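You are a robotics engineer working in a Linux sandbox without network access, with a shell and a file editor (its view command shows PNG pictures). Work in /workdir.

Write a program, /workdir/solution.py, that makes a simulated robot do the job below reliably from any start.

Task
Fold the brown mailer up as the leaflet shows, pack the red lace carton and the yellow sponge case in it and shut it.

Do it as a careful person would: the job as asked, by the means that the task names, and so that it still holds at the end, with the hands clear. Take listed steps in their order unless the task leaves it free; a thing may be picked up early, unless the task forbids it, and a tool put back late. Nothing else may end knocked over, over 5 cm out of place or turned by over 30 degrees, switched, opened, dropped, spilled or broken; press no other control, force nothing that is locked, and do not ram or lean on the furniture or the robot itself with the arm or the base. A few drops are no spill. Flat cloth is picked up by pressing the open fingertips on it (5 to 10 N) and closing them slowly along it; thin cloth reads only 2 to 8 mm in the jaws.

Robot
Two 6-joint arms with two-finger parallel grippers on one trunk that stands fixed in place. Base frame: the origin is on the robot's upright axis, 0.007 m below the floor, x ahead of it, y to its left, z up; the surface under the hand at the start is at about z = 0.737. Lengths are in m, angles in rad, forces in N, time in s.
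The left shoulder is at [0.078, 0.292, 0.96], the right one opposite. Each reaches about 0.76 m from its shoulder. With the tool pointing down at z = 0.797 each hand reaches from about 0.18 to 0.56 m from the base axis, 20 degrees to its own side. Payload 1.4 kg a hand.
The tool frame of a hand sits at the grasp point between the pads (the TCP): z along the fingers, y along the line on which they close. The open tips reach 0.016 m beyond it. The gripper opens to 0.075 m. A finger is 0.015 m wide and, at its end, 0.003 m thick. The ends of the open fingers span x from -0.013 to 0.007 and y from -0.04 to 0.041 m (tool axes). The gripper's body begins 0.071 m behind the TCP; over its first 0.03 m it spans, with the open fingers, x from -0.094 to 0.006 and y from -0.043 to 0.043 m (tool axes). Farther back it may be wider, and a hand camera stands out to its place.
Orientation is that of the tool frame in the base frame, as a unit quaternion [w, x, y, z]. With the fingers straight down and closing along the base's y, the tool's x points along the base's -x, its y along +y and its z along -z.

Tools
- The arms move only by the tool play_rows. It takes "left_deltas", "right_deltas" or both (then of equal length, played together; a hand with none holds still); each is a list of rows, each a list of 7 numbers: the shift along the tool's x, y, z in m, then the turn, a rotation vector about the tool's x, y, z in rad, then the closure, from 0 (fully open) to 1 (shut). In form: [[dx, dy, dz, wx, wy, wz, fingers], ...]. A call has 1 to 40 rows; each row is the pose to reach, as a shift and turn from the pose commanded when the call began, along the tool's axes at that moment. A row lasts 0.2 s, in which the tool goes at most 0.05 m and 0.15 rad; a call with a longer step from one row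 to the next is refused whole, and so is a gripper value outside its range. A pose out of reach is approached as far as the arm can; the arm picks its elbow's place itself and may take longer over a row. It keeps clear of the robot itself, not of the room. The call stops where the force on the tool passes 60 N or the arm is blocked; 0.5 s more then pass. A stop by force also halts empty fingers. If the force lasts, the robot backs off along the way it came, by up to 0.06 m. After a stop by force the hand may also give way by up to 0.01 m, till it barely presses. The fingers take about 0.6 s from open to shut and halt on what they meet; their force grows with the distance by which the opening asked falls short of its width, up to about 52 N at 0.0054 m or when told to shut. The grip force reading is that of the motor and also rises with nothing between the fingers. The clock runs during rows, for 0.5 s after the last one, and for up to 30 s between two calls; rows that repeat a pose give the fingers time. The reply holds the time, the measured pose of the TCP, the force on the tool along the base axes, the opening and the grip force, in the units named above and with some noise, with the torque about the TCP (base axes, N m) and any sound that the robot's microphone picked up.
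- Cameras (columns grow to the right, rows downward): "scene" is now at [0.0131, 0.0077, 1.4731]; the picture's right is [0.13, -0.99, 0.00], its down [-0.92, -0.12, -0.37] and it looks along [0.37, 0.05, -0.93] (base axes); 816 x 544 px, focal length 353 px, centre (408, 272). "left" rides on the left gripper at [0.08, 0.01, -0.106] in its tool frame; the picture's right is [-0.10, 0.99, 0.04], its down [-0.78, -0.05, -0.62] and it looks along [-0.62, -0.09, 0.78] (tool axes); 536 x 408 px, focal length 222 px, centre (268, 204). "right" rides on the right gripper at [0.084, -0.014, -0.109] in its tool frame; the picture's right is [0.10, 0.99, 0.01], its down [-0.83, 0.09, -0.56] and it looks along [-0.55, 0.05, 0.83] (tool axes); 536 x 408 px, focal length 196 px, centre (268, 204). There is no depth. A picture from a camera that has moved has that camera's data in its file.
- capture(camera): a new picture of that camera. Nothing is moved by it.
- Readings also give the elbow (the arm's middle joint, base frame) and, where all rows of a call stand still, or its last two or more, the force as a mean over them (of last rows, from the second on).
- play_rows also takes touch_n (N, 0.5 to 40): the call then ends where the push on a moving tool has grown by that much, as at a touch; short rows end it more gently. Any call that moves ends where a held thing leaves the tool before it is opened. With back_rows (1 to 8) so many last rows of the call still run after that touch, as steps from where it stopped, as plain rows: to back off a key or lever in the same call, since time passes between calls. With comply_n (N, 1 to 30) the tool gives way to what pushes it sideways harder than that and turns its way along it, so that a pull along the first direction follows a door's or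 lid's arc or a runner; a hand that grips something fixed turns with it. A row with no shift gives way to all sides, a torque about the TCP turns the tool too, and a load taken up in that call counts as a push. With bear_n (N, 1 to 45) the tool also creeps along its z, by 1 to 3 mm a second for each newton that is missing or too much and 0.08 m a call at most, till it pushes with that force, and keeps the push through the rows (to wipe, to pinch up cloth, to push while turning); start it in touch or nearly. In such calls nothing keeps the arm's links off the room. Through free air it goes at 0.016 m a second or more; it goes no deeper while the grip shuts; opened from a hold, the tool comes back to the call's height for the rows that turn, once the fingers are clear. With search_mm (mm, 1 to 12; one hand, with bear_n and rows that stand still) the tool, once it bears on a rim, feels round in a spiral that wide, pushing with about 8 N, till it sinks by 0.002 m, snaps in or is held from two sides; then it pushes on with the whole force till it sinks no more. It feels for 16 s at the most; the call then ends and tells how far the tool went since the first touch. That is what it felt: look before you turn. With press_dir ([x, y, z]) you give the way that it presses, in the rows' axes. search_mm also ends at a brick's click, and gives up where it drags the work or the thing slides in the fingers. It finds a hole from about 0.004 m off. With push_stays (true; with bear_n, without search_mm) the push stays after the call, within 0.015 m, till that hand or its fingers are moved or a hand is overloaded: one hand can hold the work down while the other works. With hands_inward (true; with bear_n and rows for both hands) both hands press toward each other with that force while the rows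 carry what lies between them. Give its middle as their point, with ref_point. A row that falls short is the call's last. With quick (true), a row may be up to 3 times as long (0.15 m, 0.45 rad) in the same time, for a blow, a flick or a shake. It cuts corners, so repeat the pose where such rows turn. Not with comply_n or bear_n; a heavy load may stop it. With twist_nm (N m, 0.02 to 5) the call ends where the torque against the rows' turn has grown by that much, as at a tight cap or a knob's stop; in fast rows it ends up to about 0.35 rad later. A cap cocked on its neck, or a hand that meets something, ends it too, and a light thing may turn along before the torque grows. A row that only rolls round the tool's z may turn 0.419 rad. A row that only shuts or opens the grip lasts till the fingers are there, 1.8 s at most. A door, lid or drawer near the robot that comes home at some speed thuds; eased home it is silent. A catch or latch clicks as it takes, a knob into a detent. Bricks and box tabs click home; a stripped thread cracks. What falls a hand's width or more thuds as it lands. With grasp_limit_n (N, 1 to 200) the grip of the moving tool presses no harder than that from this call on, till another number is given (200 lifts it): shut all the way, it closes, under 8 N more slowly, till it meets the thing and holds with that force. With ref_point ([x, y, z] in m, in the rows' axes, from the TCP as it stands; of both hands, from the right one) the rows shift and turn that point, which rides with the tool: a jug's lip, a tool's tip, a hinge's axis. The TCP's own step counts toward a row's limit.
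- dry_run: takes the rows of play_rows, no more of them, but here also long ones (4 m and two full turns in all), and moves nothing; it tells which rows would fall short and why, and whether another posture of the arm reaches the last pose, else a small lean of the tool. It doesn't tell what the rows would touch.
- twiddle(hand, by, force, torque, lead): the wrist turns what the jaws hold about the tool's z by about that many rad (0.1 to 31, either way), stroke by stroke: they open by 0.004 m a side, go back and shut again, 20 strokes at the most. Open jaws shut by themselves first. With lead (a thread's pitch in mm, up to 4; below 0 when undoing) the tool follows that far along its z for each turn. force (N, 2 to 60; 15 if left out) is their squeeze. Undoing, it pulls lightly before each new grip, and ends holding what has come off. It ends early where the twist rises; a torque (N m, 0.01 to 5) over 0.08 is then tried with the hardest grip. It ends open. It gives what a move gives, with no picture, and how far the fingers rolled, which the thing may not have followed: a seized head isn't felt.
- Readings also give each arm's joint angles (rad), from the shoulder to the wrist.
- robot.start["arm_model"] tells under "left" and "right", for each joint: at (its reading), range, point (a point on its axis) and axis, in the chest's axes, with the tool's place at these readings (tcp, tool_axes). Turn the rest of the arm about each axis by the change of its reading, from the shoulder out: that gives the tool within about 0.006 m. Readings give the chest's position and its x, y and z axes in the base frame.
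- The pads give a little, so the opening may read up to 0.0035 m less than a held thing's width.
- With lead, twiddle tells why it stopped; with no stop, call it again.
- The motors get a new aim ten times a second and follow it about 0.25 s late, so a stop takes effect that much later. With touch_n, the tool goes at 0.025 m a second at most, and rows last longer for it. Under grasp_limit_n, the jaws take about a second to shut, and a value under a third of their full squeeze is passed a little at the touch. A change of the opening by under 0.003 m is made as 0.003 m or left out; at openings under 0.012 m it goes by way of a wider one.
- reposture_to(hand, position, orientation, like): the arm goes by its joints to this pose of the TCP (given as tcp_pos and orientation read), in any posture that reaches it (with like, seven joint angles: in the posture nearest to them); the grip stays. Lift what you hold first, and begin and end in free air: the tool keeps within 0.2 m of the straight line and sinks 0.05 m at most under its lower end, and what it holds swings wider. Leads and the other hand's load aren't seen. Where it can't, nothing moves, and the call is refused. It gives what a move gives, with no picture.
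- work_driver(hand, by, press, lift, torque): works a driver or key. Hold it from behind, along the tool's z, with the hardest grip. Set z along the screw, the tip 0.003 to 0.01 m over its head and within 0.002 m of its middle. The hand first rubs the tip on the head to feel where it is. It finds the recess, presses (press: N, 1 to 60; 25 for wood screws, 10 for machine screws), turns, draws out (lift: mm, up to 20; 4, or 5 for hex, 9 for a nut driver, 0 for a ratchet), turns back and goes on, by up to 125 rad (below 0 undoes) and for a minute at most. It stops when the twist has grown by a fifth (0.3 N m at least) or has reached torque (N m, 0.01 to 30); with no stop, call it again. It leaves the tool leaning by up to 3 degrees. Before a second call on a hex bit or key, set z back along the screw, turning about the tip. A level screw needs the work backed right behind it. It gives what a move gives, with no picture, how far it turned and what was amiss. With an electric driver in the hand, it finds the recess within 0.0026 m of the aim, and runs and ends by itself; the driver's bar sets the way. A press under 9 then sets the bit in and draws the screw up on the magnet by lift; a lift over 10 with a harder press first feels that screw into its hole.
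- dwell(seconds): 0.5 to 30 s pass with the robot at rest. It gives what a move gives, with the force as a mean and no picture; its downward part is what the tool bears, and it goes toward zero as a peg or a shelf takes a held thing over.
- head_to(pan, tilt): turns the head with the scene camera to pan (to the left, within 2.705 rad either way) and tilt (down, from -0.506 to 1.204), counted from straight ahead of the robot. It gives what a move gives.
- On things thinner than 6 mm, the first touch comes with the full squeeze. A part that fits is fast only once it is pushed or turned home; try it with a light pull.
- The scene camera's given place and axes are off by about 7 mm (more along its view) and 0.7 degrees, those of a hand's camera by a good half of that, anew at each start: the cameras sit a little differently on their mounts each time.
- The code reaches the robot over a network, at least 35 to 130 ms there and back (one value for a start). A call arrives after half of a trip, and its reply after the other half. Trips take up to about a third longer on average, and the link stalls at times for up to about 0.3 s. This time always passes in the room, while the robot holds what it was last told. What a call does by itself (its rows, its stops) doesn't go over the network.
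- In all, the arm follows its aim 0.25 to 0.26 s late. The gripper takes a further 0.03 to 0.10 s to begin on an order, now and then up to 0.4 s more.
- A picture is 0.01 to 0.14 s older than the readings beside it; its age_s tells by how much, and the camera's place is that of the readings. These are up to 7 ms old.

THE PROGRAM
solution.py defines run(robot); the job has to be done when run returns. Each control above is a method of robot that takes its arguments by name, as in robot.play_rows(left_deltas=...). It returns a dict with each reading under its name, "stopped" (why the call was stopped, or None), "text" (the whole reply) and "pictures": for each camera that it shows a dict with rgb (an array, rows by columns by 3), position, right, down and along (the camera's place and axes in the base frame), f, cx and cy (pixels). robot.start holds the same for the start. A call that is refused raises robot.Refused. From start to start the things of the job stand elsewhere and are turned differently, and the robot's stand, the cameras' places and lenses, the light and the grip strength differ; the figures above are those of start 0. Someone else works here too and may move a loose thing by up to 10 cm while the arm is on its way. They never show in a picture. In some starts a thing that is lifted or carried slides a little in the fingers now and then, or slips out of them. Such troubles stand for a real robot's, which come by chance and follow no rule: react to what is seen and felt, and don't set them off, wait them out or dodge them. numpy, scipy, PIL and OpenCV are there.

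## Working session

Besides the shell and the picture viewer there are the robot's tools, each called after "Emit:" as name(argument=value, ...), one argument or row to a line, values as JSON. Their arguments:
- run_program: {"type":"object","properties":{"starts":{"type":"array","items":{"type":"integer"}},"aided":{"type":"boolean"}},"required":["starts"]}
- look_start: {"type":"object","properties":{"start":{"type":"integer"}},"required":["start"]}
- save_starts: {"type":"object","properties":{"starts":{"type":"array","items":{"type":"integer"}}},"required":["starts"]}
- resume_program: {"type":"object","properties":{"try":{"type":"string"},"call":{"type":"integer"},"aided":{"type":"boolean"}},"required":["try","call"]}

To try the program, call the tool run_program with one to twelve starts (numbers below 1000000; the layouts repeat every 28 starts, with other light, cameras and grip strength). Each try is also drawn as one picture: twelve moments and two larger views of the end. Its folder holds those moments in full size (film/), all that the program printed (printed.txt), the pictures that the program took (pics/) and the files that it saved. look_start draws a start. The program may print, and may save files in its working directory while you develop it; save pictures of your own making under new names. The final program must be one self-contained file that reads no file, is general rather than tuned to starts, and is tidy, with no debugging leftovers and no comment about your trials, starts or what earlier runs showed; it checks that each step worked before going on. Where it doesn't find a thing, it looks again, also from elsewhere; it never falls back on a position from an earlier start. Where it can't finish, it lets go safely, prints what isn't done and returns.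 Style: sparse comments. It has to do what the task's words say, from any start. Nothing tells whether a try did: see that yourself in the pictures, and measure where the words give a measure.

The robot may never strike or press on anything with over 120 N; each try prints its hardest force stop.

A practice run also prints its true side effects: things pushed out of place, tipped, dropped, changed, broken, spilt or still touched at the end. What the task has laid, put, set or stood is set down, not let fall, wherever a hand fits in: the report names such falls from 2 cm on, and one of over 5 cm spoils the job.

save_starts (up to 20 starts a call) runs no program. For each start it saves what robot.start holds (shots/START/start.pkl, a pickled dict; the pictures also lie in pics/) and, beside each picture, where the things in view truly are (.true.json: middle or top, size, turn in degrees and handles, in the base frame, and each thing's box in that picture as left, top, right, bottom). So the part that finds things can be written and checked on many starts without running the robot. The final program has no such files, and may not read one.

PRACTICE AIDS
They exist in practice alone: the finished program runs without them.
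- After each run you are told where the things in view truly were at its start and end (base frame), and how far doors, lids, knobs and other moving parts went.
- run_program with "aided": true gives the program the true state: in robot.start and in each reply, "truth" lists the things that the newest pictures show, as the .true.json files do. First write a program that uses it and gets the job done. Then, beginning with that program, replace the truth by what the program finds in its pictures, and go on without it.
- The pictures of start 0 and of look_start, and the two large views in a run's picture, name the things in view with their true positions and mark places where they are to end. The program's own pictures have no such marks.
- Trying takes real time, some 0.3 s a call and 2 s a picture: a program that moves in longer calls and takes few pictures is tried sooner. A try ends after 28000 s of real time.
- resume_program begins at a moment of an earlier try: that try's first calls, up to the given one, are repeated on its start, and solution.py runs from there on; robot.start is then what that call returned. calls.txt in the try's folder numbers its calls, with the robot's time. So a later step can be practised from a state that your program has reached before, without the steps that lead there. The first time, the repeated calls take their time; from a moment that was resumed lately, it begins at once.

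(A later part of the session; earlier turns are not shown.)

View /tmp/rep_168.png

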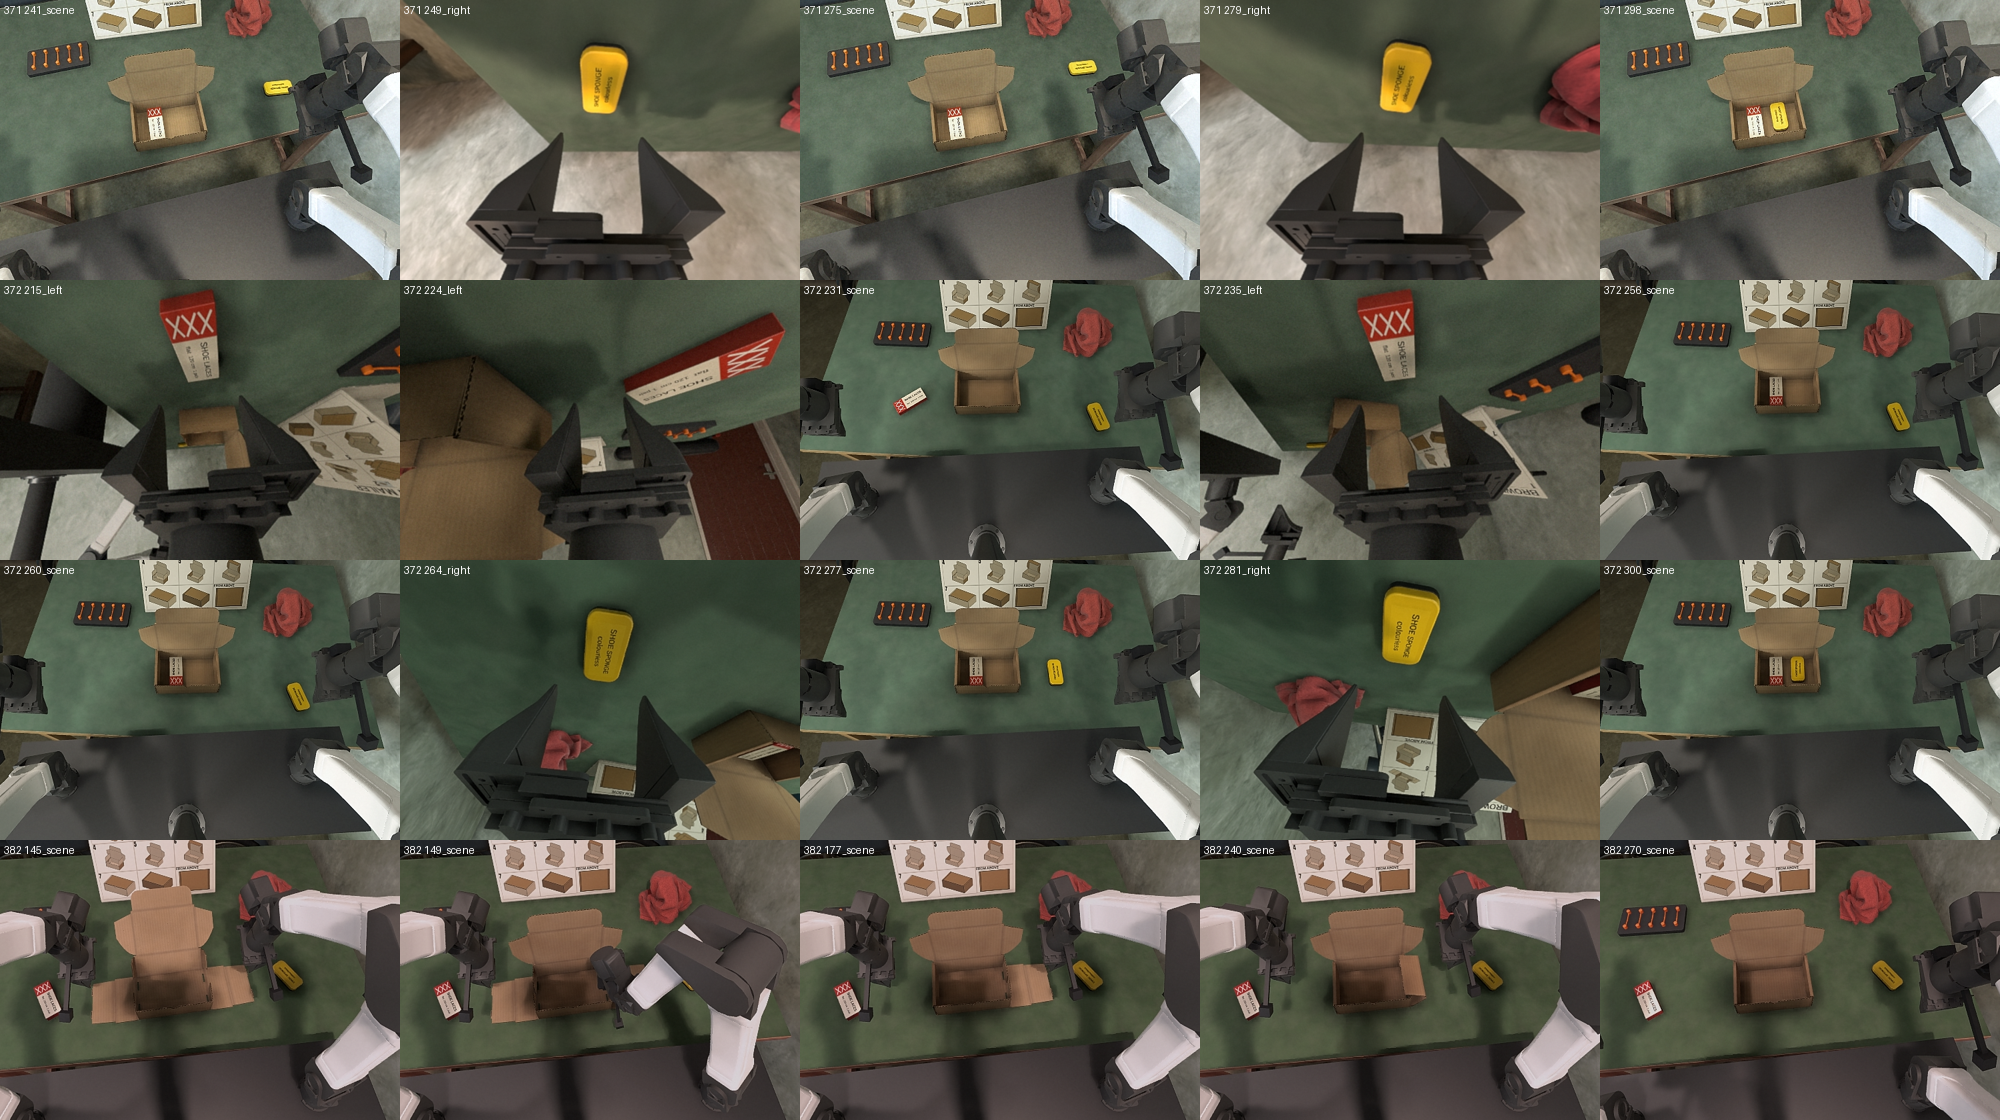

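Emit:
run_program(
  starts=[383,384,385,386,387,388,389,390,391,392,393,394],
)

```text
start 383: the program ran to its end; ended at 641 s after 284 calls; force stops 0; side effects: none; picture: runs/169_start383/film.png
truly, at the start (base frame, m): brown mailer middle [0.389, 0.043, 0.727], turned -97.0 degrees; red lace carton middle [0.337, 0.441, 0.734], turned -78.0 degrees; brown mailer inside top [0.393, 0.043, 0.728], turned -97.0 degrees; yellow sponge case middle [0.445, -0.331, 0.734], turned -75.0 degrees; brown mailer left front ear middle [0.31, 0.189, 0.727], turned to -0.0 degrees (shut 90.0, open 0.0); brown mailer left wall top middle [0.411, 0.217, 0.727], turned to 0.0 degrees (shut 90.0, open 0.0); brown mailer left outer wall middle [0.406, 0.182, 0.727], turned to 0.0 degrees (shut 90.0, open 0.0); brown mailer left inner wall middle [0.415, 0.251, 0.727], turned to 0.0 degrees (shut 90.0, open 0.0); brown mailer front wall middle [0.292, 0.056, 0.727], turned to 0.0 degrees (shut 90.0, open 0.0); brown mailer left back ear middle [0.502, 0.165, 0.727], turned to 0.0 degrees (shut 90.0, open 0.0); brown mailer back wall middle [0.486, 0.031, 0.727], turned to -0.0 degrees (shut 90.0, open 0.0); brown mailer left lid wing middle [0.599, 0.139, 0.727], turned to 0.0 degrees (shut 90.0, open 0.0); brown mailer right front ear middle [0.276, -0.078, 0.727], turned to -0.0 degrees (shut 90.0, open 0.0); brown mailer right outer wall middle [0.372, -0.095, 0.727], turned to 0.0 degrees (shut 90.0, open 0.0); brown mailer lid middle [0.582, 0.019, 0.727], turned to 0.0 degrees (shut 90.0, open 0.0); lace stud middle [0.659, 0.333, 0.742], turned -84.0 degrees
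truly, at the end (base frame, m): brown mailer left wall top middle [0.382, 0.113, 0.79], turned to 91.3 degrees (shut 90.0, open 0.0); brown mailer left outer wall middle [0.381, 0.116, 0.759], turned to 89.6 degrees (shut 90.0, open 0.0); brown mailer left inner wall middle [0.382, 0.109, 0.759], turned to 88.0 degrees (shut 90.0, open 0.0); brown mailer left lid wing middle [0.382, 0.105, 0.764], turned to 89.1 degrees (shut 90.0, open 0.0); brown mailer right wall top middle [0.398, -0.097, 0.79], turned to 91.0 degrees (shut 90.0, open 0.0); brown mailer right outer wall middle [0.398, -0.1, 0.759], turned to 89.6 degrees (shut 90.0, open 0.0); brown mailer right inner wall middle [0.397, -0.093, 0.759], turned to 88.4 degrees (shut 90.0, open 0.0); brown mailer right lid wing middle [0.397, -0.089, 0.764], turned to 89.1 degrees (shut 90.0, open 0.0); lace stud middle [0.659, 0.333, 0.742], turned -84.0 degrees; brown mailer lid middle [0.39, 0.008, 0.788], turned to 90.9 degrees (shut 90.0, open 0.0); brown mailer front wall middle [0.323, 0.003, 0.758], turned to 89.2 degrees (shut 90.0, open 0.0); brown mailer tuck flap middle [0.326, 0.003, 0.757], turned to 88.7 degrees (shut 90.0, open 0.0); lace holder middle [0.681, 0.42, 0.732], turned -84.0 degrees
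truly, parts that move: brown mailer left front ear turns from 90 (shut) to 0 (open) degrees: -0 at the start, -39.9 to 149.1 on the way, 89.6 at the end; brown mailer left wall top turns from 90 (shut) to 0 (open) degrees: 0 at the start, 0 to 99.1 on the way, 91.3 at the end; brown mailer left outer wall turns from 90 (shut) to 0 (open) degrees: 0 at the start, 0 to 90.4 on the way, 89.6 at the end; brown mailer left inner wall turns from 90 (shut) to 0 (open) degrees: 0 at the start, 0 to 109.9 on the way, 88 at the end; brown mailer front wall turns from 90 (shut) to 0 (open) degrees: 0 at the start, 0 to 149.7 on the way, 89.2 at the end; brown mailer left back ear turns from 90 (shut) to 0 (open) degrees: 0 at the start, 0 to 146.1 on the way, 89.6 at the end; brown mailer back wall turns from 90 (shut) to 0 (open) degrees: -0 at the start, -0.1 to 91.2 on the way, 91.1 at the end; brown mailer left lid wing turns from 90 (shut) to 0 (open) degrees: 0 at the start, 0 to 152.6 on the way, 89.1 at the end

start 384: the program ran to its end; ended at 740 s after 339 calls; force stops 0; side effects: none; picture: runs/169_start384/film.png
truly, at the start (base frame, m): brown mailer middle [0.396, -0.014, 0.724], turned -110.0 degrees; red lace carton middle [0.453, 0.365, 0.731], turned -95.0 degrees; brown mailer inside top [0.399, -0.015, 0.725], turned -110.0 degrees; yellow sponge case middle [0.417, -0.395, 0.731], turned 54.0 degrees; brown mailer left front ear middle [0.351, 0.146, 0.724], turned to -0.0 degrees (shut 90.0, open 0.0); brown mailer front wall middle [0.304, 0.02, 0.724], turned to 0.0 degrees (shut 90.0, open 0.0); brown mailer left outer wall middle [0.444, 0.118, 0.724], turned to 0.0 degrees (shut 90.0, open 0.0); brown mailer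 right outer wall middle [0.348, -0.145, 0.724], turned to 0.0 degrees (shut 90.0, open 0.0); brown mailer right wall top middle [0.336, -0.178, 0.724], turned to 0.0 degrees (shut 90.0, open 0.0); brown mailer right front ear middle [0.259, -0.107, 0.724], turned to -0.0 degrees (shut 90.0, open 0.0); brown mailer left wall top middle [0.456, 0.15, 0.724], turned to 0.0 degrees (shut 90.0, open 0.0); brown mailer right inner wall middle [0.324, -0.21, 0.724], turned to 0.0 degrees (shut 90.0, open 0.0); brown mailer left inner wall middle [0.468, 0.183, 0.724], turned to 0.0 degrees (shut 90.0, open 0.0); brown mailer right back ear middle [0.44, -0.174, 0.724], turned to 0.0 degrees (shut 90.0, open 0.0); brown mailer left back ear middle [0.533, 0.08, 0.724], turned to 0.0 degrees (shut 90.0, open 0.0); brown mailer back wall middle [0.488, -0.048, 0.724], turned to -0.0 degrees (shut 90.0, open 0.0)
truly, at the end (base frame, m): brown mailer left wall top middle [0.39, 0.106, 0.787], turned to 90.5 degrees (shut 90.0, open 0.0); brown mailer right wall top middle [0.402, -0.104, 0.787], turned to 90.6 degrees (shut 90.0, open 0.0); brown mailer left outer wall middle [0.39, 0.11, 0.755], turned to 89.6 degrees (shut 90.0, open 0.0); brown mailer left inner wall middle [0.391, 0.103, 0.756], turned to 88.9 degrees (shut 90.0, open 0.0); brown mailer left lid wing middle [0.39, 0.099, 0.761], turned to 89.1 degrees (shut 90.0, open 0.0); brown mailer right outer wall middle [0.402, -0.107, 0.755], turned to 89.6 degrees (shut 90.0, open 0.0); brown mailer right inner wall middle [0.402, -0.1, 0.756], turned to 88.8 degrees (shut 90.0, open 0.0); brown mailer right lid wing middle [0.401, -0.095, 0.761], turned to 90.3 degrees (shut 90.0, open 0.0); brown mailer lid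 middle [0.397, 0.001, 0.784], turned to 90.9 degrees (shut 90.0, open 0.0); brown mailer front wall middle [0.329, -0.002, 0.755], turned to 89.2 degrees (shut 90.0, open 0.0); brown mailer tuck flap middle [0.332, -0.002, 0.754], turned to 88.7 degrees (shut 90.0, open 0.0)
truly, parts that move: brown mailer left front ear turns from 90 (shut) to 0 (open) degrees: -0 at the start, -49.6 to 148.4 on the way, 89.6 at the end; brown mailer front wall turns from 90 (shut) to 0 (open) degrees: 0 at the start, 0 to 152.3 on the way, 89.2 at the end; brown mailer left outer wall turns from 90 (shut) to 0 (open) degrees: 0 at the start, -0.5 to 90.4 on the way, 89.6 at the end; brown mailer right outer wall turns from 90 (shut) to 0 (open) degrees: 0 at the start, -0.2 to 90.4 on the way, 89.6 at the end; brown mailer right wall top turns from 90 (shut) to 0 (open) degrees: 0 at the start, 0 to 99.1 on the way, 90.6 at the end; brown mailer right front ear turns from 90 (shut) to 0 (open) degrees: -0 at the start, -49.6 to 147 on the way, 89.6 at the end; brown mailer left wall top turns from 90 (shut) to 0 (open) degrees: 0 at the start, -0.1 to 99 on the way, 90.5 at the end; brown mailer right inner wall turns from 90 (shut) to 0 (open) degrees: 0 at the start, 0 to 110.9 on the way, 88.8 at the end

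start 385: the program ran to its end; ended at 641 s after 284 calls; force stops 0; side effects: none; picture: runs/169_start385/film.png
truly, at the start (base frame, m): brown mailer middle [0.415, -0.007, 0.727], turned -91.0 degrees; red lace carton middle [0.452, 0.403, 0.734], turned 175.0 degrees; brown mailer inside top [0.419, -0.007, 0.728], turned -91.0 degrees; yellow sponge case middle [0.421, -0.311, 0.734], turned -134.0 degrees; brown mailer right outer wall middle [0.412, -0.147, 0.727], turned to 0.0 degrees (shut 90.0, open 0.0); brown mailer right wall top middle [0.412, -0.182, 0.727], turned to 0.0 degrees (shut 90.0, open 0.0); brown mailer right front ear middle [0.316, -0.14, 0.727], turned to -0.0 degrees (shut 90.0, open 0.0); brown mailer right inner wall middle [0.411, -0.216, 0.727], turned to 0.0 degrees (shut 90.0, open 0.0); brown mailer right back ear middle [0.509, -0.144, 0.727], turned to 0.0 degrees (shut 90.0, open 0.0); brown mailer front wall middle [0.318, -0.005, 0.727], turned to 0.0 degrees (shut 90.0, open 0.0); brown mailer back wall middle [0.513, -0.009, 0.727], turned to -0.0 degrees (shut 90.0, open 0.0); brown mailer right lid wing middle [0.609, -0.132, 0.727], turned to 0.0 degrees (shut 90.0, open 0.0); brown mailer lid middle [0.61, -0.012, 0.727], turned to 0.0 degrees (shut 90.0, open 0.0); brown mailer left front ear middle [0.321, 0.13, 0.727], turned to -0.0 degrees (shut 90.0, open 0.0); brown mailer left outer wall middle [0.418, 0.133, 0.727], turned to 0.0 degrees (shut 90.0, open 0.0); brown mailer left back ear middle [0.515, 0.125, 0.727], turned to 0.0 degrees (shut 90.0, open 0.0)
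truly, at the end (base frame, m): brown mailer right wall top middle [0.424, -0.107, 0.79], turned to 89.9 degrees (shut 90.0, open 0.0); brown mailer left wall top middle [0.411, 0.103, 0.79], turned to 90.3 degrees (shut 90.0, open 0.0); brown mailer right outer wall middle [0.425, -0.11, 0.759], turned to 89.6 degrees (shut 90.0, open 0.0); brown mailer left outer wall middle [0.411, 0.106, 0.759], turned to 89.6 degrees (shut 90.0, open 0.0); brown mailer right inner wall middle [0.424, -0.103, 0.759], turned to 89.5 degrees (shut 90.0, open 0.0); brown mailer right lid wing middle [0.423, -0.099, 0.764], turned to 89.1 degrees (shut 90.0, open 0.0); brown mailer left inner wall middle [0.411, 0.099, 0.759], turned to 89.0 degrees (shut 90.0, open 0.0); brown mailer left lid wing middle [0.411, 0.095, 0.764], turned to 89.1 degrees (shut 90.0, open 0.0); brown mailer front wall middle [0.351, -0.006, 0.758], turned to 89.2 degrees (shut 90.0, open 0.0); brown mailer lid middle [0.418, -0.002, 0.788], turned to 90.8 degrees (shut 90.0, open 0.0)
truly, parts that move: brown mailer right outer wall turns from 90 (shut) to 0 (open) degrees: 0 at the start, -0.4 to 90.4 on the way, 89.6 at the end; brown mailer right wall top turns from 90 (shut) to 0 (open) degrees: 0 at the start, 0 to 99.1 on the way, 89.9 at the end; brown mailer right front ear turns from 90 (shut) to 0 (open) degrees: -0 at the start, -64.3 to 147.8 on the way, 89.6 at the end; brown mailer right inner wall turns from 90 (shut) to 0 (open) degrees: 0 at the start, 0 to 110.4 on the way, 89.5 at the end; brown mailer right back ear turns from 90 (shut) to 0 (open) degrees: 0 at the start, 0 to 147.4 on the way, 89.6 at the end; brown mailer front wall turns from 90 (shut) to 0 (open) degrees: 0 at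 the start, 0 to 156.7 on the way, 89.2 at the end; brown mailer back wall turns from 90 (shut) to 0 (open) degrees: -0 at the start, -0 to 91.2 on the way, 91.2 at the end; brown mailer right lid wing turns from 90 (shut) to 0 (open) degrees: 0 at the start, 0 to 150.8 on the way, 89.1 at the end

start 386: the program ran to its end; ended at 755 s after 357 calls; force stops 0; side effects: none; picture: runs/169_start386/film.png
truly, at the start (base frame, m): brown mailer middle [0.407, 0.074, 0.733], turned -114.0 degrees; red lace carton middle [0.371, 0.448, 0.74], turned 97.0 degrees; brown mailer inside top [0.411, 0.073, 0.734], turned -114.0 degrees; yellow sponge case middle [0.367, -0.324, 0.74], turned 138.0 degrees; brown mailer left front ear middle [0.374, 0.237, 0.733], turned to -0.0 degrees (shut 90.0, open 0.0); brown mailer left outer wall middle [0.465, 0.202, 0.733], turned to 0.0 degrees (shut 90.0, open 0.0); brown mailer left wall top middle [0.479, 0.234, 0.733], turned to 0.0 degrees (shut 90.0, open 0.0); brown mailer left inner wall middle [0.493, 0.265, 0.733], turned to 0.0 degrees (shut 90.0, open 0.0); brown mailer right front ear middle [0.263, -0.009, 0.733], turned to -0.0 degrees (shut 90.0, open 0.0); brown mailer right wall top middle [0.335, -0.085, 0.733], turned to 0.0 degrees (shut 90.0, open 0.0); brown mailer right inner wall middle [0.321, -0.116, 0.733], turned to 0.0 degrees (shut 90.0, open 0.0); brown mailer right outer wall middle [0.349, -0.053, 0.733], turned to 0.0 degrees (shut 90.0, open 0.0); brown mailer front wall middle [0.318, 0.115, 0.733], turned to 0.0 degrees (shut 90.0, open 0.0); brown mailer left back ear middle [0.551, 0.157, 0.733], turned to 0.0 degrees (shut 90.0, open 0.0); brown mailer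 right back ear middle [0.44, -0.088, 0.733], turned to 0.0 degrees (shut 90.0, open 0.0); brown mailer back wall middle [0.497, 0.034, 0.733], turned to -0.0 degrees (shut 90.0, open 0.0)
truly, at the end (base frame, m): brown mailer left wall top middle [0.393, 0.112, 0.796], turned to 90.8 degrees (shut 90.0, open 0.0); brown mailer left outer wall middle [0.392, 0.115, 0.764], turned to 89.6 degrees (shut 90.0, open 0.0); brown mailer right wall top middle [0.402, -0.098, 0.796], turned to 90.7 degrees (shut 90.0, open 0.0); brown mailer left inner wall middle [0.393, 0.108, 0.765], turned to 88.5 degrees (shut 90.0, open 0.0); brown mailer left lid wing middle [0.393, 0.104, 0.77], turned to 89.1 degrees (shut 90.0, open 0.0); brown mailer right outer wall middle [0.402, -0.102, 0.764], turned to 89.6 degrees (shut 90.0, open 0.0); brown mailer right inner wall middle [0.402, -0.094, 0.765], turned to 88.7 degrees (shut 90.0, open 0.0); brown mailer right lid wing middle [0.402, -0.09, 0.77], turned to 91.0 degrees (shut 90.0, open 0.0); brown mailer lid middle [0.398, 0.007, 0.793], turned to 91.0 degrees (shut 90.0, open 0.0); brown mailer front wall middle [0.331, 0.004, 0.764], turned to 89.2 degrees (shut 90.0, open 0.0); lace holder middle [0.686, 0.429, 0.738], turned -89.0 degrees
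truly, parts that move: brown mailer left front ear turns from 90 (shut) to 0 (open) degrees: -0 at the start, -54.5 to 149.8 on the way, 89.6 at the end; brown mailer left outer wall turns from 90 (shut) to 0 (open) degrees: 0 at the start, -0.3 to 90.4 on the way, 89.6 at the end; brown mailer left wall top turns from 90 (shut) to 0 (open) degrees: 0 at the start, 0 to 99.2 on the way, 90.8 at the end; brown mailer left inner wall turns from 90 (shut) to 0 (open) degrees: 0 at the start, 0 to 110.5 on the way, 88.5 at the end; brown mailer right front ear turns from 90 (shut) to 0 (open) degrees: -0 at the start, -54.5 to 146.5 on the way, 89.6 at the end; brown mailer right wall top turns from 90 (shut) to 0 (open) degrees: 0 at the start, 0 to 98.9 on the way, 90.7 at the end; brown mailer right inner wall turns from 90 (shut) to 0 (open) degrees: 0 at the start, 0 to 110.2 on the way, 88.7 at the end; brown mailer right outer wall turns from 90 (shut) to 0 (open) degrees: 0 at the start, -0.2 to 90.4 on the way, 89.6 at the end

start 387: the program ran to its end; ended at 773 s after 329 calls; force stops 0; side effects: none; picture: runs/169_start387/film.png
truly, at the start (base frame, m): brown mailer middle [0.442, -0.106, 0.741], turned -64.0 degrees; red lace carton middle [0.484, 0.329, 0.748], turned 135.0 degrees; brown mailer inside top [0.445, -0.104, 0.742], turned -64.0 degrees; yellow sponge case middle [0.439, -0.432, 0.748], turned -118.0 degrees; brown mailer front wall middle [0.354, -0.149, 0.741], turned to 0.0 degrees (shut 90.0, open 0.0); brown mailer right front ear middle [0.414, -0.27, 0.741], turned to -0.0 degrees (shut 90.0, open 0.0); brown mailer right outer wall middle [0.503, -0.232, 0.741], turned to 0.0 degrees (shut 90.0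, open 0.0); brown mailer right wall top middle [0.518, -0.263, 0.741], turned to 0.0 degrees (shut 90.0, open 0.0); brown mailer left front ear middle [0.296, -0.027, 0.741], turned to -0.0 degrees (shut 90.0, open 0.0); brown mailer right inner wall middle [0.533, -0.294, 0.741], turned to 0.0 degrees (shut 90.0, open 0.0); brown mailer left outer wall middle [0.381, 0.02, 0.741], turned to 0.0 degrees (shut 90.0, open 0.0); brown mailer back wall middle [0.53, -0.063, 0.741], turned to -0.0 degrees (shut 90.0, open 0.0); brown mailer right back ear middle [0.588, -0.185, 0.741], turned to 0.0 degrees (shut 90.0, open 0.0); brown mailer left wall top middle [0.365, 0.051, 0.741], turned to 0.0 degrees (shut 90.0, open 0.0); brown mailer left inner wall middle [0.35, 0.082, 0.741], turned to 0.0 degrees (shut 90.0, open 0.0); brown mailer left back ear middle [0.47, 0.057, 0.741], turned to 0.0 degrees (shut 90.0, open 0.0)
truly, at the end (base frame, m): red lace carton middle [0.452, 0.026, 0.751], turned 178.0 degrees; yellow sponge case middle [0.456, -0.051, 0.751], turned 178.0 degrees; brown mailer right wall top middle [0.438, -0.117, 0.804], turned to 91.1 degrees (shut 90.0, open 0.0); brown mailer right front ear middle [0.401, -0.116, 0.771], turned to 89.6 degrees (shut 90.0, open 0.0); brown mailer right outer wall middle [0.438, -0.12, 0.772], turned to 89.6 degrees (shut 90.0, open 0.0); brown mailer right inner wall middle [0.438, -0.113, 0.772], turned to 88.2 degrees (shut 90.0, open 0.0); brown mailer right lid wing middle [0.438, -0.109, 0.778], turned to 89.1 degrees (shut 90.0, open 0.0); brown mailer left wall top middle [0.444, 0.093, 0.804], turned to 91.0 degrees (shut 90.0, open 0.0); brown mailer left outer wall middle [0.445, 0.097, 0.772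], turned to 89.6 degrees (shut 90.0, open 0.0); brown mailer left inner wall middle [0.444, 0.089, 0.772], turned to 88.4 degrees (shut 90.0, open 0.0); brown mailer front wall middle [0.374, -0.01, 0.772], turned to 89.2 degrees (shut 90.0, open 0.0); brown mailer tuck flap middle [0.377, -0.01, 0.771], turned to 88.7 degrees (shut 90.0, open 0.0); brown mailer lid middle [0.441, -0.012, 0.801], turned to 90.9 degrees (shut 90.0, open 0.0)
truly, parts that move: brown mailer front wall turns from 90 (shut) to 0 (open) degrees: 0 at the start, -0.1 to 148.5 on the way, 89.2 at the end; brown mailer right front ear turns from 90 (shut) to 0 (open) degrees: -0 at the start, -34.6 to 149.2 on the way, 89.6 at the end; brown mailer right outer wall turns from 90 (shut) to 0 (open) degrees: 0 at the start, 0 to 90.4 on the way, 89.6 at the end; brown mailer right wall top turns from 90 (shut) to 0 (open) degrees: 0 at the start, 0 to 99.2 on the way, 91.1 at the end; brown mailer left front ear turns from 90 (shut) to 0 (open) degrees: -0 at the start, -34.6 to 147.9 on the way, 89.6 at the end; brown mailer right inner wall turns from 90 (shut) to 0 (open) degrees: 0 at the start, 0 to 109.9 on the way, 88.2 at the end; brown mailer left outer wall turns from 90 (shut) to 0 (open) degrees: 0 at the start, 0 to 90.4 on the way, 89.6 at the end; brown mailer back wall turns from 90 (shut) to 0 (open) degrees: -0 at the start, -0.3 to 91.2 on the way, 91.2 at the end

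start 388: the program ran to its end; ended at 661 s after 300 calls; force stops 0; side effects: none; picture: runs/169_start388/film.png
truly, at the start (base frame, m): brown mailer middle [0.313, 0.055, 0.723], turned -63.0 degrees; red lace carton middle [0.358, 0.349, 0.731], turned -138.0 degrees; brown mailer inside top [0.317, 0.056, 0.725], turned -63.0 degrees; yellow sponge case middle [0.409, -0.373, 0.731], turned 83.0 degrees; brown mailer left back ear middle [0.338, 0.219, 0.723], turned to 0.0 degrees (shut 90.0, open 0.0); brown mailer left outer wall middle [0.25, 0.179, 0.723], turned to 0.0 degrees (shut 90.0, open 0.0); brown mailer left wall top middle [0.234, 0.21, 0.723], turned to 0.0 degrees (shut 90.0, open 0.0); brown mailer left lid wing middle [0.433, 0.251, 0.723], turned to 0.0 degrees (shut 90.0, open 0.0); brown mailer left inner wall middle [0.218, 0.241, 0.723], turned to 0.0 degrees (shut 90.0, open 0.0); brown mailer back wall middle [0.401, 0.099, 0.723], turned to -0.0 degrees (shut 90.0, open 0.0); brown mailer lid middle [0.487, 0.143, 0.723], turned to 0.0 degrees (shut 90.0, open 0.0); brown mailer front wall middle [0.226, 0.01, 0.723], turned to 0.0 degrees (shut 90.0, open 0.0); brown mailer tuck flap middle [0.569, 0.186, 0.723], turned to -0.0 degrees (shut 90.0, open 0.0); brown mailer right back ear middle [0.461, -0.021, 0.723], turned to 0.0 degrees (shut 90.0, open 0.0); brown mailer right lid wing middle [0.543, 0.037, 0.723], turned to 0.0 degrees (shut 90.0, open 0.0); brown mailer right outer wall middle [0.377, -0.07, 0.723], turned to 0.0 degrees (shut 90.0, open 0.0)
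truly, at the end (base frame, m): red lace carton middle [0.423, 0.047, 0.734], turned 175.0 degrees; brown mailer right wall top middle [0.401, -0.096, 0.786], turned to 91.7 degrees (shut 90.0, open 0.0); brown mailer left wall top middle [0.421, 0.113, 0.786], turned to 90.9 degrees (shut 90.0, open 0.0); brown mailer right outer wall middle [0.401, -0.1, 0.755], turned to 89.6 degrees (shut 90.0, open 0.0); brown mailer right inner wall middle [0.401, -0.093, 0.755], turned to 87.7 degrees (shut 90.0, open 0.0); brown mailer right lid wing middle [0.401, -0.089, 0.76], turned to 89.1 degrees (shut 90.0, open 0.0); brown mailer left outer wall middle [0.422, 0.116, 0.755], turned to 89.6 degrees (shut 90.0, open 0.0); brown mailer left inner wall middle [0.421, 0.109, 0.755], turned to 88.4 degrees (shut 90.0, open 0.0); lace stud middle [0.621, 0.429, 0.738], turned -88.0 degrees; lace stud middle [0.62, 0.471, 0.738], turned -88.0 degrees; lace stud middle [0.624, 0.345, 0.738], turned -88.0 degrees; lace stud middle [0.625, 0.303, 0.738], turned -88.0 degrees; lace holder middle [0.654, 0.388, 0.729], turned -88.0 degrees; brown mailer front wall middle [0.345, 0.015, 0.754], turned to 89.2 degrees (shut 90.0, open 0.0); lace stud middle [0.686, 0.347, 0.738], turned 92.0 degrees; brown mailer lid middle [0.412, 0.008, 0.784], turned to 90.9 degrees (shut 90.0, open 0.0)
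truly, parts that move: brown mailer left back ear turns from 90 (shut) to 0 (open) degrees: 0 at the start, 0 to 147.9 on the way, 89.6 at the end; brown mailer left outer wall turns from 90 (shut) to 0 (open) degrees: 0 at the start, 0 to 90.4 on the way, 89.6 at the end; brown mailer left wall top turns from 90 (shut) to 0 (open) degrees: 0 at the start, 0 to 97.9 on the way, 90.9 at the end; brown mailer left lid wing turns from 90 (shut) to 0 (open) degrees: 0 at the start, 0 to 152.3 on the way, 89 at the end; brown mailer left inner wall turns from 90 (shut) to 0 (open) degrees: 0 at the start, 0 to 111 on the way, 88.4 at the end; brown mailer back wall turns from 90 (shut) to 0 (open) degrees: -0 at the start, -0.1 to 91.2 on the way, 91.2 at the end; brown mailer lid turns from 90 (shut) to 0 (open) degrees: 0 at the start, -17.6 to 90.9 on the way, 90.9 at the end; brown mailer front wall turns from 90 (shut) to 0 (open) degrees: 0 at the start, 0 to 150.9 on the way, 89.2 at the end

start 389: the program ran to its end; ended at 650 s after 286 calls; force stops 0; side effects: none; picture: runs/169_start389/film.png
truly, at the start (base frame, m): brown mailer middle [0.339, -0.026, 0.727], turned -68.0 degrees; red lace carton middle [0.396, 0.353, 0.735], turned 77.0 degrees; brown mailer inside top [0.342, -0.025, 0.729], turned -68.0 degrees; yellow sponge case middle [0.34, -0.44, 0.735], turned 33.0 degrees; brown mailer left outer wall middle [0.287, 0.104, 0.727], turned to 0.0 degrees (shut 90.0, open 0.0); brown mailer left wall top middle [0.274, 0.137, 0.727], turned to 0.0 degrees (shut 90.0, open 0.0); brown mailer left inner wall middle [0.261, 0.168, 0.727], turned to 0.0 degrees (shut 90.0, open 0.0); brown mailer left back ear middle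 [0.379, 0.135, 0.727], turned to 0.0 degrees (shut 90.0, open 0.0); brown mailer right front ear middle [0.298, -0.187, 0.727], turned to -0.0 degrees (shut 90.0, open 0.0); brown mailer left front ear middle [0.199, 0.064, 0.727], turned to -0.0 degrees (shut 90.0, open 0.0); brown mailer right outer wall middle [0.39, -0.156, 0.727], turned to 0.0 degrees (shut 90.0, open 0.0); brown mailer front wall middle [0.248, -0.062, 0.727], turned to 0.0 degrees (shut 90.0, open 0.0); brown mailer right wall top middle [0.403, -0.189, 0.727], turned to 0.0 degrees (shut 90.0, open 0.0); brown mailer right inner wall middle [0.416, -0.22, 0.727], turned to 0.0 degrees (shut 90.0, open 0.0); brown mailer back wall middle [0.43, 0.01, 0.727], turned to -0.0 degrees (shut 90.0, open 0.0); brown mailer left lid wing middle [0.476, 0.158, 0.727], turned to 0.0 degrees (shut 90.0, open 0.0)
truly, at the end (base frame, m): red lace carton middle [0.419, 0.031, 0.738], turned -5.0 degrees; brown mailer right wall top middle [0.396, -0.113, 0.79], turned to 90.5 degrees (shut 90.0, open 0.0); brown mailer left wall top middle [0.416, 0.097, 0.79], turned to 91.1 degrees (shut 90.0, open 0.0); brown mailer right outer wall middle [0.396, -0.116, 0.759], turned to 89.6 degrees (shut 90.0, open 0.0); brown mailer right inner wall middle [0.396, -0.109, 0.759], turned to 88.9 degrees (shut 90.0, open 0.0); brown mailer right lid wing middle [0.396, -0.105, 0.764], turned to 89.1 degrees (shut 90.0, open 0.0); brown mailer left outer wall middle [0.416, 0.1, 0.759], turned to 89.6 degrees (shut 90.0, open 0.0); brown mailer left inner wall middle [0.415, 0.093, 0.759], turned to 88.2 degrees (shut 90.0, open 0.0); lace stud middle [0.633, 0.379, 0.743], turned -91.0 degrees; lace stud middle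 [0.634, 0.421, 0.743], turned -91.0 degrees; lace stud middle [0.633, 0.337, 0.743], turned -91.0 degrees; lace stud middle [0.632, 0.295, 0.743], turned -91.0 degrees; lace stud middle [0.632, 0.253, 0.743], turned -91.0 degrees; orange elastic lace middle [0.664, 0.378, 0.743]; orange elastic lace middle [0.665, 0.42, 0.743]; orange elastic lace middle [0.664, 0.336, 0.743]
truly, parts that move: brown mailer left outer wall turns from 90 (shut) to 0 (open) degrees: 0 at the start, 0 to 90.4 on the way, 89.6 at the end; brown mailer left wall top turns from 90 (shut) to 0 (open) degrees: 0 at the start, -0.1 to 98.7 on the way, 91.1 at the end; brown mailer left inner wall turns from 90 (shut) to 0 (open) degrees: 0 at the start, -0.1 to 110.8 on the way, 88.2 at the end; brown mailer left back ear turns from 90 (shut) to 0 (open) degrees: 0 at the start, 0 to 147.5 on the way, 89.6 at the end; brown mailer right front ear turns from 90 (shut) to 0 (open) degrees: -0 at the start, -51.8 to 150.8 on the way, 89.6 at the end; brown mailer left front ear turns from 90 (shut) to 0 (open) degrees: -0 at the start, -51.8 to 145.9 on the way, 89.6 at the end; brown mailer right outer wall turns from 90 (shut) to 0 (open) degrees: 0 at the start, 0 to 90.4 on the way, 89.6 at the end; brown mailer front wall turns from 90 (shut) to 0 (open) degrees: 0 at the start, 0 to 152.9 on the way, 89.3 at the end

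start 390: the program ran to its end; ended at 650 s after 286 calls; force stops 0; side effects: none; picture: runs/169_start390/film.png
truly, at the start (base frame, m): brown mailer middle [0.359, -0.021, 0.725], turned -50.0 degrees; red lace carton middle [0.343, 0.351, 0.732], turned -39.0 degrees; brown mailer inside top [0.362, -0.019, 0.726], turned -50.0 degrees; yellow sponge case middle [0.404, -0.387, 0.732], turned -86.0 degrees; brown mailer left outer wall middle [0.268, 0.086, 0.725], turned to 0.0 degrees (shut 90.0, open 0.0); brown mailer left wall top middle [0.246, 0.112, 0.725], turned to 0.0 degrees (shut 90.0, open 0.0); brown mailer front wall middle [0.284, -0.084, 0.725], turned to 0.0 degrees (shut 90.0, open 0.0); brown mailer left inner wall middle [0.224, 0.139, 0.725], turned to 0.0 degrees (shut 90.0, open 0.0); brown mailer left front ear middle [0.198, 0.019, 0.725], turned to -0.0 degrees (shut 90.0, open 0.0); brown mailer right front ear middle [0.372, -0.187, 0.725], turned to -0.0 degrees (shut 90.0, open 0.0); brown mailer left back ear middle [0.346, 0.144, 0.725], turned to 0.0 degrees (shut 90.0, open 0.0); brown mailer right outer wall middle [0.449, -0.128, 0.725], turned to 0.0 degrees (shut 90.0, open 0.0); brown mailer back wall middle [0.434, 0.042, 0.725], turned to -0.0 degrees (shut 90.0, open 0.0); brown mailer right wall top middle [0.472, -0.155, 0.725], turned to 0.0 degrees (shut 90.0, open 0.0); brown mailer right inner wall middle [0.494, -0.181, 0.725], turned to 0.0 degrees (shut 90.0, open 0.0); brown mailer left lid wing middle [0.431, 0.197, 0.725], turned to 0.0 degrees (shut 90.0, open 0.0)
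truly, at the end (base frame, m): red lace carton middle [0.427, 0.035, 0.735], turned -8.0 degrees; brown mailer right wall top middle [0.397, -0.107, 0.788], turned to 90.4 degrees (shut 90.0, open 0.0); brown mailer right outer wall middle [0.396, -0.11, 0.757], turned to 89.6 degrees (shut 90.0, open 0.0); brown mailer left wall top middle [0.427, 0.101, 0.788], turned to 90.2 degrees (shut 90.0, open 0.0); brown mailer right inner wall middle [0.397, -0.103, 0.757], turned to 88.9 degrees (shut 90.0, open 0.0); brown mailer right lid wing middle [0.397, -0.099, 0.762], turned to 89.1 degrees (shut 90.0, open 0.0); lace stud middle [0.614, 0.418, 0.74], turned -85.0 degrees; brown mailer left outer wall middle [0.427, 0.104, 0.757], turned to 89.6 degrees (shut 90.0, open 0.0); lace stud middle [0.611, 0.459, 0.74], turned -85.0 degrees; lace stud middle [0.618, 0.376, 0.74], turned -85.0 degrees; brown mailer left inner wall middle [0.426, 0.097, 0.757], turned to 89.1 degrees (shut 90.0, open 0.0); brown mailer left lid wing middle [0.425, 0.093, 0.762], turned to 89.1 degrees (shut 90.0, open 0.0); lace stud middle [0.622, 0.334, 0.74], turned -85.0 degrees; lace stud middle [0.626, 0.292, 0.74], turned -85.0 degrees; lace holder middle [0.649, 0.378, 0.73], turned -85.0 degrees; orange elastic lace middle [0.656, 0.295, 0.74]
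truly, parts that move: brown mailer left outer wall turns from 90 (shut) to 0 (open) degrees: 0 at the start, 0 to 90.4 on the way, 89.6 at the end; brown mailer left wall top turns from 90 (shut) to 0 (open) degrees: 0 at the start, 0 to 92.6 on the way, 90.2 at the end; brown mailer front wall turns from 90 (shut) to 0 (open) degrees: 0 at the start, 0 to 153 on the way, 89.2 at the end; brown mailer left inner wall turns from 90 (shut) to 0 (open) degrees: 0 at the start, 0 to 111.1 on the way, 89.1 at the end; brown mailer left front ear turns from 90 (shut) to 0 (open) degrees: -0 at the start, -52.2 to 147.1 on the way, 89.6 at the end; brown mailer right front ear turns from 90 (shut) to 0 (open) degrees: -0 at the start, -52.2 to 149.9 on the way, 89.6 at the end; brown mailer left back ear turns from 90 (shut) to 0 (open) degrees: 0 at the start, 0 to 149.7 on the way, 89.6 at the end; brown mailer right outer wall turns from 90 (shut) to 0 (open) degrees: 0 at the start, -0.4 to 90.4 on the way, 89.6 at the end

start 391: the program ran to its end; ended at 665 s after 308 calls; force stops 0; side effects: none; picture: runs/169_start391/film.png
truly, at the start (base frame, m): brown mailer middle [0.358, -0.015, 0.741], turned -80.0 degrees; red lace carton middle [0.299, 0.344, 0.748], turned -145.0 degrees; brown mailer inside top [0.362, -0.014, 0.742], turned -80.0 degrees; yellow sponge case middle [0.403, -0.311, 0.748], turned -123.0 degrees; brown mailer left wall top middle [0.327, 0.157, 0.741], turned to 0.0 degrees (shut 90.0, open 0.0); brown mailer left inner wall middle [0.321, 0.191, 0.741], turned to 0.0 degrees (shut 90.0, open 0.0); brown mailer left outer wall middle [0.333, 0.123, 0.741], turned to 0.0 degrees (shut 90.0, open 0.0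); brown mailer left back ear middle [0.43, 0.135, 0.741], turned to 0.0 degrees (shut 90.0, open 0.0); brown mailer left front ear middle [0.239, 0.101, 0.741], turned to -0.0 degrees (shut 90.0, open 0.0); brown mailer left lid wing middle [0.53, 0.139, 0.741], turned to 0.0 degrees (shut 90.0, open 0.0); brown mailer back wall middle [0.455, 0.003, 0.741], turned to -0.0 degrees (shut 90.0, open 0.0); brown mailer front wall middle [0.262, -0.032, 0.741], turned to 0.0 degrees (shut 90.0, open 0.0); brown mailer lid middle [0.55, 0.02, 0.741], turned to 0.0 degrees (shut 90.0, open 0.0); brown mailer right inner wall middle [0.395, -0.22, 0.741], turned to 0.0 degrees (shut 90.0, open 0.0); brown mailer tuck flap middle [0.641, 0.036, 0.741], turned to -0.0 degrees (shut 90.0, open 0.0); lace stud middle [0.595, 0.401, 0.756], turned -83.0 degrees
truly, at the end (base frame, m): brown mailer middle [0.408, 0.01, 0.741], turned -89.0 degrees; red lace carton middle [0.416, 0.05, 0.751], turned -178.0 degrees; brown mailer left wall top middle [0.406, 0.116, 0.804], turned to 90.1 degrees (shut 90.0, open 0.0); brown mailer right wall top middle [0.41, -0.095, 0.804], turned to 91.0 degrees (shut 90.0, open 0.0); lace stud middle [0.59, 0.443, 0.756], turned -83.0 degrees; lace stud middle [0.595, 0.401, 0.756], turned -83.0 degrees; brown mailer left outer wall middle [0.405, 0.119, 0.772], turned to 89.6 degrees (shut 90.0, open 0.0); brown mailer right outer wall middle [0.41, -0.098, 0.772], turned to 89.6 degrees (shut 90.0, open 0.0); brown mailer left inner wall middle [0.406, 0.112, 0.773], turned to 89.2 degrees (shut 90.0, open 0.0); brown mailer left lid wing middle [0.405, 0.108, 0.778], turned to 89.1 degrees (shut 90.0, open 0.0); lace stud middle [0.6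, 0.36, 0.756], turned -83.0 degrees; brown mailer right inner wall middle [0.41, -0.091, 0.773], turned to 88.4 degrees (shut 90.0, open 0.0); brown mailer right lid wing middle [0.41, -0.087, 0.778], turned to 89.1 degrees (shut 90.0, open 0.0); lace stud middle [0.605, 0.318, 0.756], turned -83.0 degrees; brown mailer right back ear middle [0.446, -0.094, 0.77], turned to 89.6 degrees (shut 90.0, open 0.0); lace stud middle [0.61, 0.276, 0.756], turned -83.0 degrees
truly, parts that move: brown mailer left wall top turns from 90 (shut) to 0 (open) degrees: 0 at the start, 0 to 98.9 on the way, 90.1 at the end; brown mailer left inner wall turns from 90 (shut) to 0 (open) degrees: 0 at the start, 0 to 112.3 on the way, 89.2 at the end; brown mailer left outer wall turns from 90 (shut) to 0 (open) degrees: 0 at the start, 0 to 90.4 on the way, 89.6 at the end; brown mailer left back ear turns from 90 (shut) to 0 (open) degrees: 0 at the start, 0 to 149.2 on the way, 89.6 at the end; brown mailer left front ear turns from 90 (shut) to 0 (open) degrees: -0 at the start, -40.1 to 147.4 on the way, 90 at the end; brown mailer left lid wing turns from 90 (shut) to 0 (open) degrees: 0 at the start, 0 to 152.4 on the way, 89.1 at the end; brown mailer back wall turns from 90 (shut) to 0 (open) degrees: -0 at the start, -0.3 to 91.2 on the way, 91.2 at the end; brown mailer front wall turns from 90 (shut) to 0 (open) degrees: 0 at the start, 0 to 149.8 on the way, 89.2 at the end

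start 392: the program ran to its end; ended at 682 s after 306 calls; force stops 0; side effects: none; picture: runs/169_start392/film.png
truly, at the start (base frame, m): brown mailer middle [0.301, 0.052, 0.739], turned -75.0 degrees; red lace carton middle [0.296, 0.432, 0.746], turned -166.0 degrees; brown mailer inside top [0.305, 0.053, 0.74], turned -75.0 degrees; yellow sponge case middle [0.34, -0.282, 0.746], turned 173.0 degrees; brown mailer left back ear middle [0.359, 0.207, 0.739], turned to 0.0 degrees (shut 90.0, open 0.0); brown mailer left outer wall middle [0.264, 0.187, 0.739], turned to 0.0 degrees (shut 90.0, open 0.0); brown mailer left wall top middle [0.255, 0.22, 0.739], turned to 0.0 degrees (shut 90.0, open 0.0); brown mailer left inner wall middle [0.246, 0.253, 0.739], turned to 0.0 degrees (shut 90.0, open 0.0); brown mailer left lid wing middle [0.458, 0.22, 0.739], turned to 0.0 degrees (shut 90.0, open 0.0); brown mailer back wall middle [0.396, 0.078, 0.739], turned to -0.0 degrees (shut 90.0, open 0.0); brown mailer right front ear middle [0.243, -0.104, 0.739], turned to -0.0 degrees (shut 90.0, open 0.0); brown mailer lid middle [0.488, 0.103, 0.739], turned to 0.0 degrees (shut 90.0, open 0.0); brown mailer right outer wall middle [0.338, -0.083, 0.739], turned to 0.0 degrees (shut 90.0, open 0.0); brown mailer left front ear middle [0.172, 0.156, 0.739], turned to -0.0 degrees (shut 90.0, open 0.0); brown mailer right wall top middle [0.347, -0.117, 0.739], turned to 0.0 degrees (shut 90.0, open 0.0); brown mailer right inner wall middle [0.356, -0.15, 0.739], turned to 0.0 degrees (shut 90.0, open 0.0)
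truly, at the end (base frame, m): brown mailer left wall top middle [0.402, 0.13, 0.802], turned to 91.7 degrees (shut 90.0, open 0.0); brown mailer left outer wall middle [0.402, 0.133, 0.771], turned to 89.6 degrees (shut 90.0, open 0.0); brown mailer left inner wall middle [0.401, 0.126, 0.771], turned to 87.7 degrees (shut 90.0, open 0.0); brown mailer left lid wing middle [0.401, 0.122, 0.776], turned to 89.1 degrees (shut 90.0, open 0.0); brown mailer right wall top middle [0.395, -0.08, 0.802], turned to 90.0 degrees (shut 90.0, open 0.0); lace holder middle [0.599, 0.447, 0.744], turned -84.0 degrees; brown mailer right outer wall middle [0.395, -0.084, 0.771], turned to 89.6 degrees (shut 90.0, open 0.0); brown mailer right inner wall middle [0.395, -0.076, 0.771], turned to 89.4 degrees (shut 90.0, open 0.0); brown mailer right lid wing middle [0.395, -0.072, 0.776], turned to 89.1 degrees (shut 90.0, open 0.0); brown mailer front wall middle [0.331, 0.027, 0.77], turned to 89.2 degrees (shut 90.0, open 0.0); brown mailer lid middle [0.399, 0.025, 0.799], turned to 91.0 degrees (shut 90.0, open 0.0); brown mailer back wall middle [0.464, 0.023, 0.77], turned to 91.1 degrees (shut 90.0, open 0.0)
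truly, parts that move: brown mailer left back ear turns from 90 (shut) to 0 (open) degrees: 0 at the start, 0 to 146.7 on the way, 89.6 at the end; brown mailer left outer wall turns from 90 (shut) to 0 (open) degrees: 0 at the start, -0.2 to 90.4 on the way, 89.6 at the end; brown mailer left wall top turns from 90 (shut) to 0 (open) degrees: 0 at the start, 0 to 99.2 on the way, 91.7 at the end; brown mailer left inner wall turns from 90 (shut) to 0 (open) degrees: 0 at the start, 0 to 110.2 on the way, 87.7 at the end; brown mailer left lid wing turns from 90 (shut) to 0 (open) degrees: 0 at the start, 0 to 153 on the way, 89.1 at the end; brown mailer back wall turns from 90 (shut) to 0 (open) degrees: -0 at the start, -0.6 to 91.2 on the way, 91.1 at the end; brown mailer right front ear turns from 90 (shut) to 0 (open) degrees: -0 at the start, -38.6 to 146.8 on the way, 89.6 at the end; brown mailer lid turns from 90 (shut) to 0 (open) degrees: 0 at the start, -19.2 to 91.1 on the way, 91 at the end

start 393: the program ran to its end; ended at 629 s after 282 calls; force stops 0; side effects: none; picture: runs/169_start393/film.png
truly, at the start (base frame, m): brown mailer middle [0.351, -0.013, 0.734], turned -95.0 degrees; red lace carton middle [0.405, 0.379, 0.741], turned 86.0 degrees; brown mailer inside top [0.355, -0.013, 0.735], turned -95.0 degrees; yellow sponge case middle [0.34, -0.344, 0.741], turned -156.0 degrees; brown mailer left wall top middle [0.366, 0.161, 0.734], turned to 0.0 degrees (shut 90.0, open 0.0); brown mailer left outer wall middle [0.363, 0.126, 0.734], turned to 0.0 degrees (shut 90.0, open 0.0); brown mailer left inner wall middle [0.369, 0.195, 0.734], turned to 0.0 degrees (shut 90.0, open 0.0); brown mailer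 right outer wall middle [0.339, -0.153, 0.734], turned to 0.0 degrees (shut 90.0, open 0.0); brown mailer right front ear middle [0.243, -0.139, 0.734], turned to -0.0 degrees (shut 90.0, open 0.0); brown mailer right wall top middle [0.336, -0.187, 0.734], turned to 0.0 degrees (shut 90.0, open 0.0); brown mailer left front ear middle [0.266, 0.129, 0.734], turned to -0.0 degrees (shut 90.0, open 0.0); brown mailer left back ear middle [0.459, 0.113, 0.734], turned to 0.0 degrees (shut 90.0, open 0.0); brown mailer front wall middle [0.254, -0.005, 0.734], turned to 0.0 degrees (shut 90.0, open 0.0); brown mailer right inner wall middle [0.333, -0.222, 0.734], turned to 0.0 degrees (shut 90.0, open 0.0); brown mailer right back ear middle [0.436, -0.156, 0.734], turned to 0.0 degrees (shut 90.0, open 0.0); brown mailer back wall middle [0.449, -0.021, 0.734], turned to -0.0 degrees (shut 90.0, open 0.0)
truly, at the end (base frame, m): brown mailer right wall top middle [0.409, -0.107, 0.797], turned to 90.8 degrees (shut 90.0, open 0.0); brown mailer left wall top middle [0.388, 0.103, 0.797], turned to 91.0 degrees (shut 90.0, open 0.0); brown mailer right outer wall middle [0.409, -0.11, 0.766], turned to 89.6 degrees (shut 90.0, open 0.0); brown mailer left outer wall middle [0.388, 0.106, 0.766], turned to 89.6 degrees (shut 90.0, open 0.0); brown mailer right inner wall middle [0.408, -0.103, 0.766], turned to 88.5 degrees (shut 90.0, open 0.0); brown mailer right lid wing middle [0.408, -0.099, 0.771], turned to 89.1 degrees (shut 90.0, open 0.0); brown mailer left inner wall middle [0.388, 0.099, 0.766], turned to 88.3 degrees (shut 90.0, open 0.0); brown mailer left lid wing middle [0.388, 0.095, 0.771], turned to 89.1 degrees (shut 90.0, open 0.0); brown mailer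 front wall middle [0.332, -0.009, 0.765], turned to 89.2 degrees (shut 90.0, open 0.0); brown mailer tuck flap middle [0.335, -0.008, 0.764], turned to 88.7 degrees (shut 90.0, open 0.0); brown mailer lid middle [0.399, -0.002, 0.794], turned to 90.9 degrees (shut 90.0, open 0.0); red t-shirt middle [0.704, -0.391, 0.764], its own corners (two of the hem, then the upper outer ends) [[0.624, -0.391, 0.734], [0.697, -0.386, 0.734], [0.747, -0.492, 0.733], [0.654, -0.311, 0.733]], the middle of its top edge [0.786, -0.418, 0.737], 20% lying open
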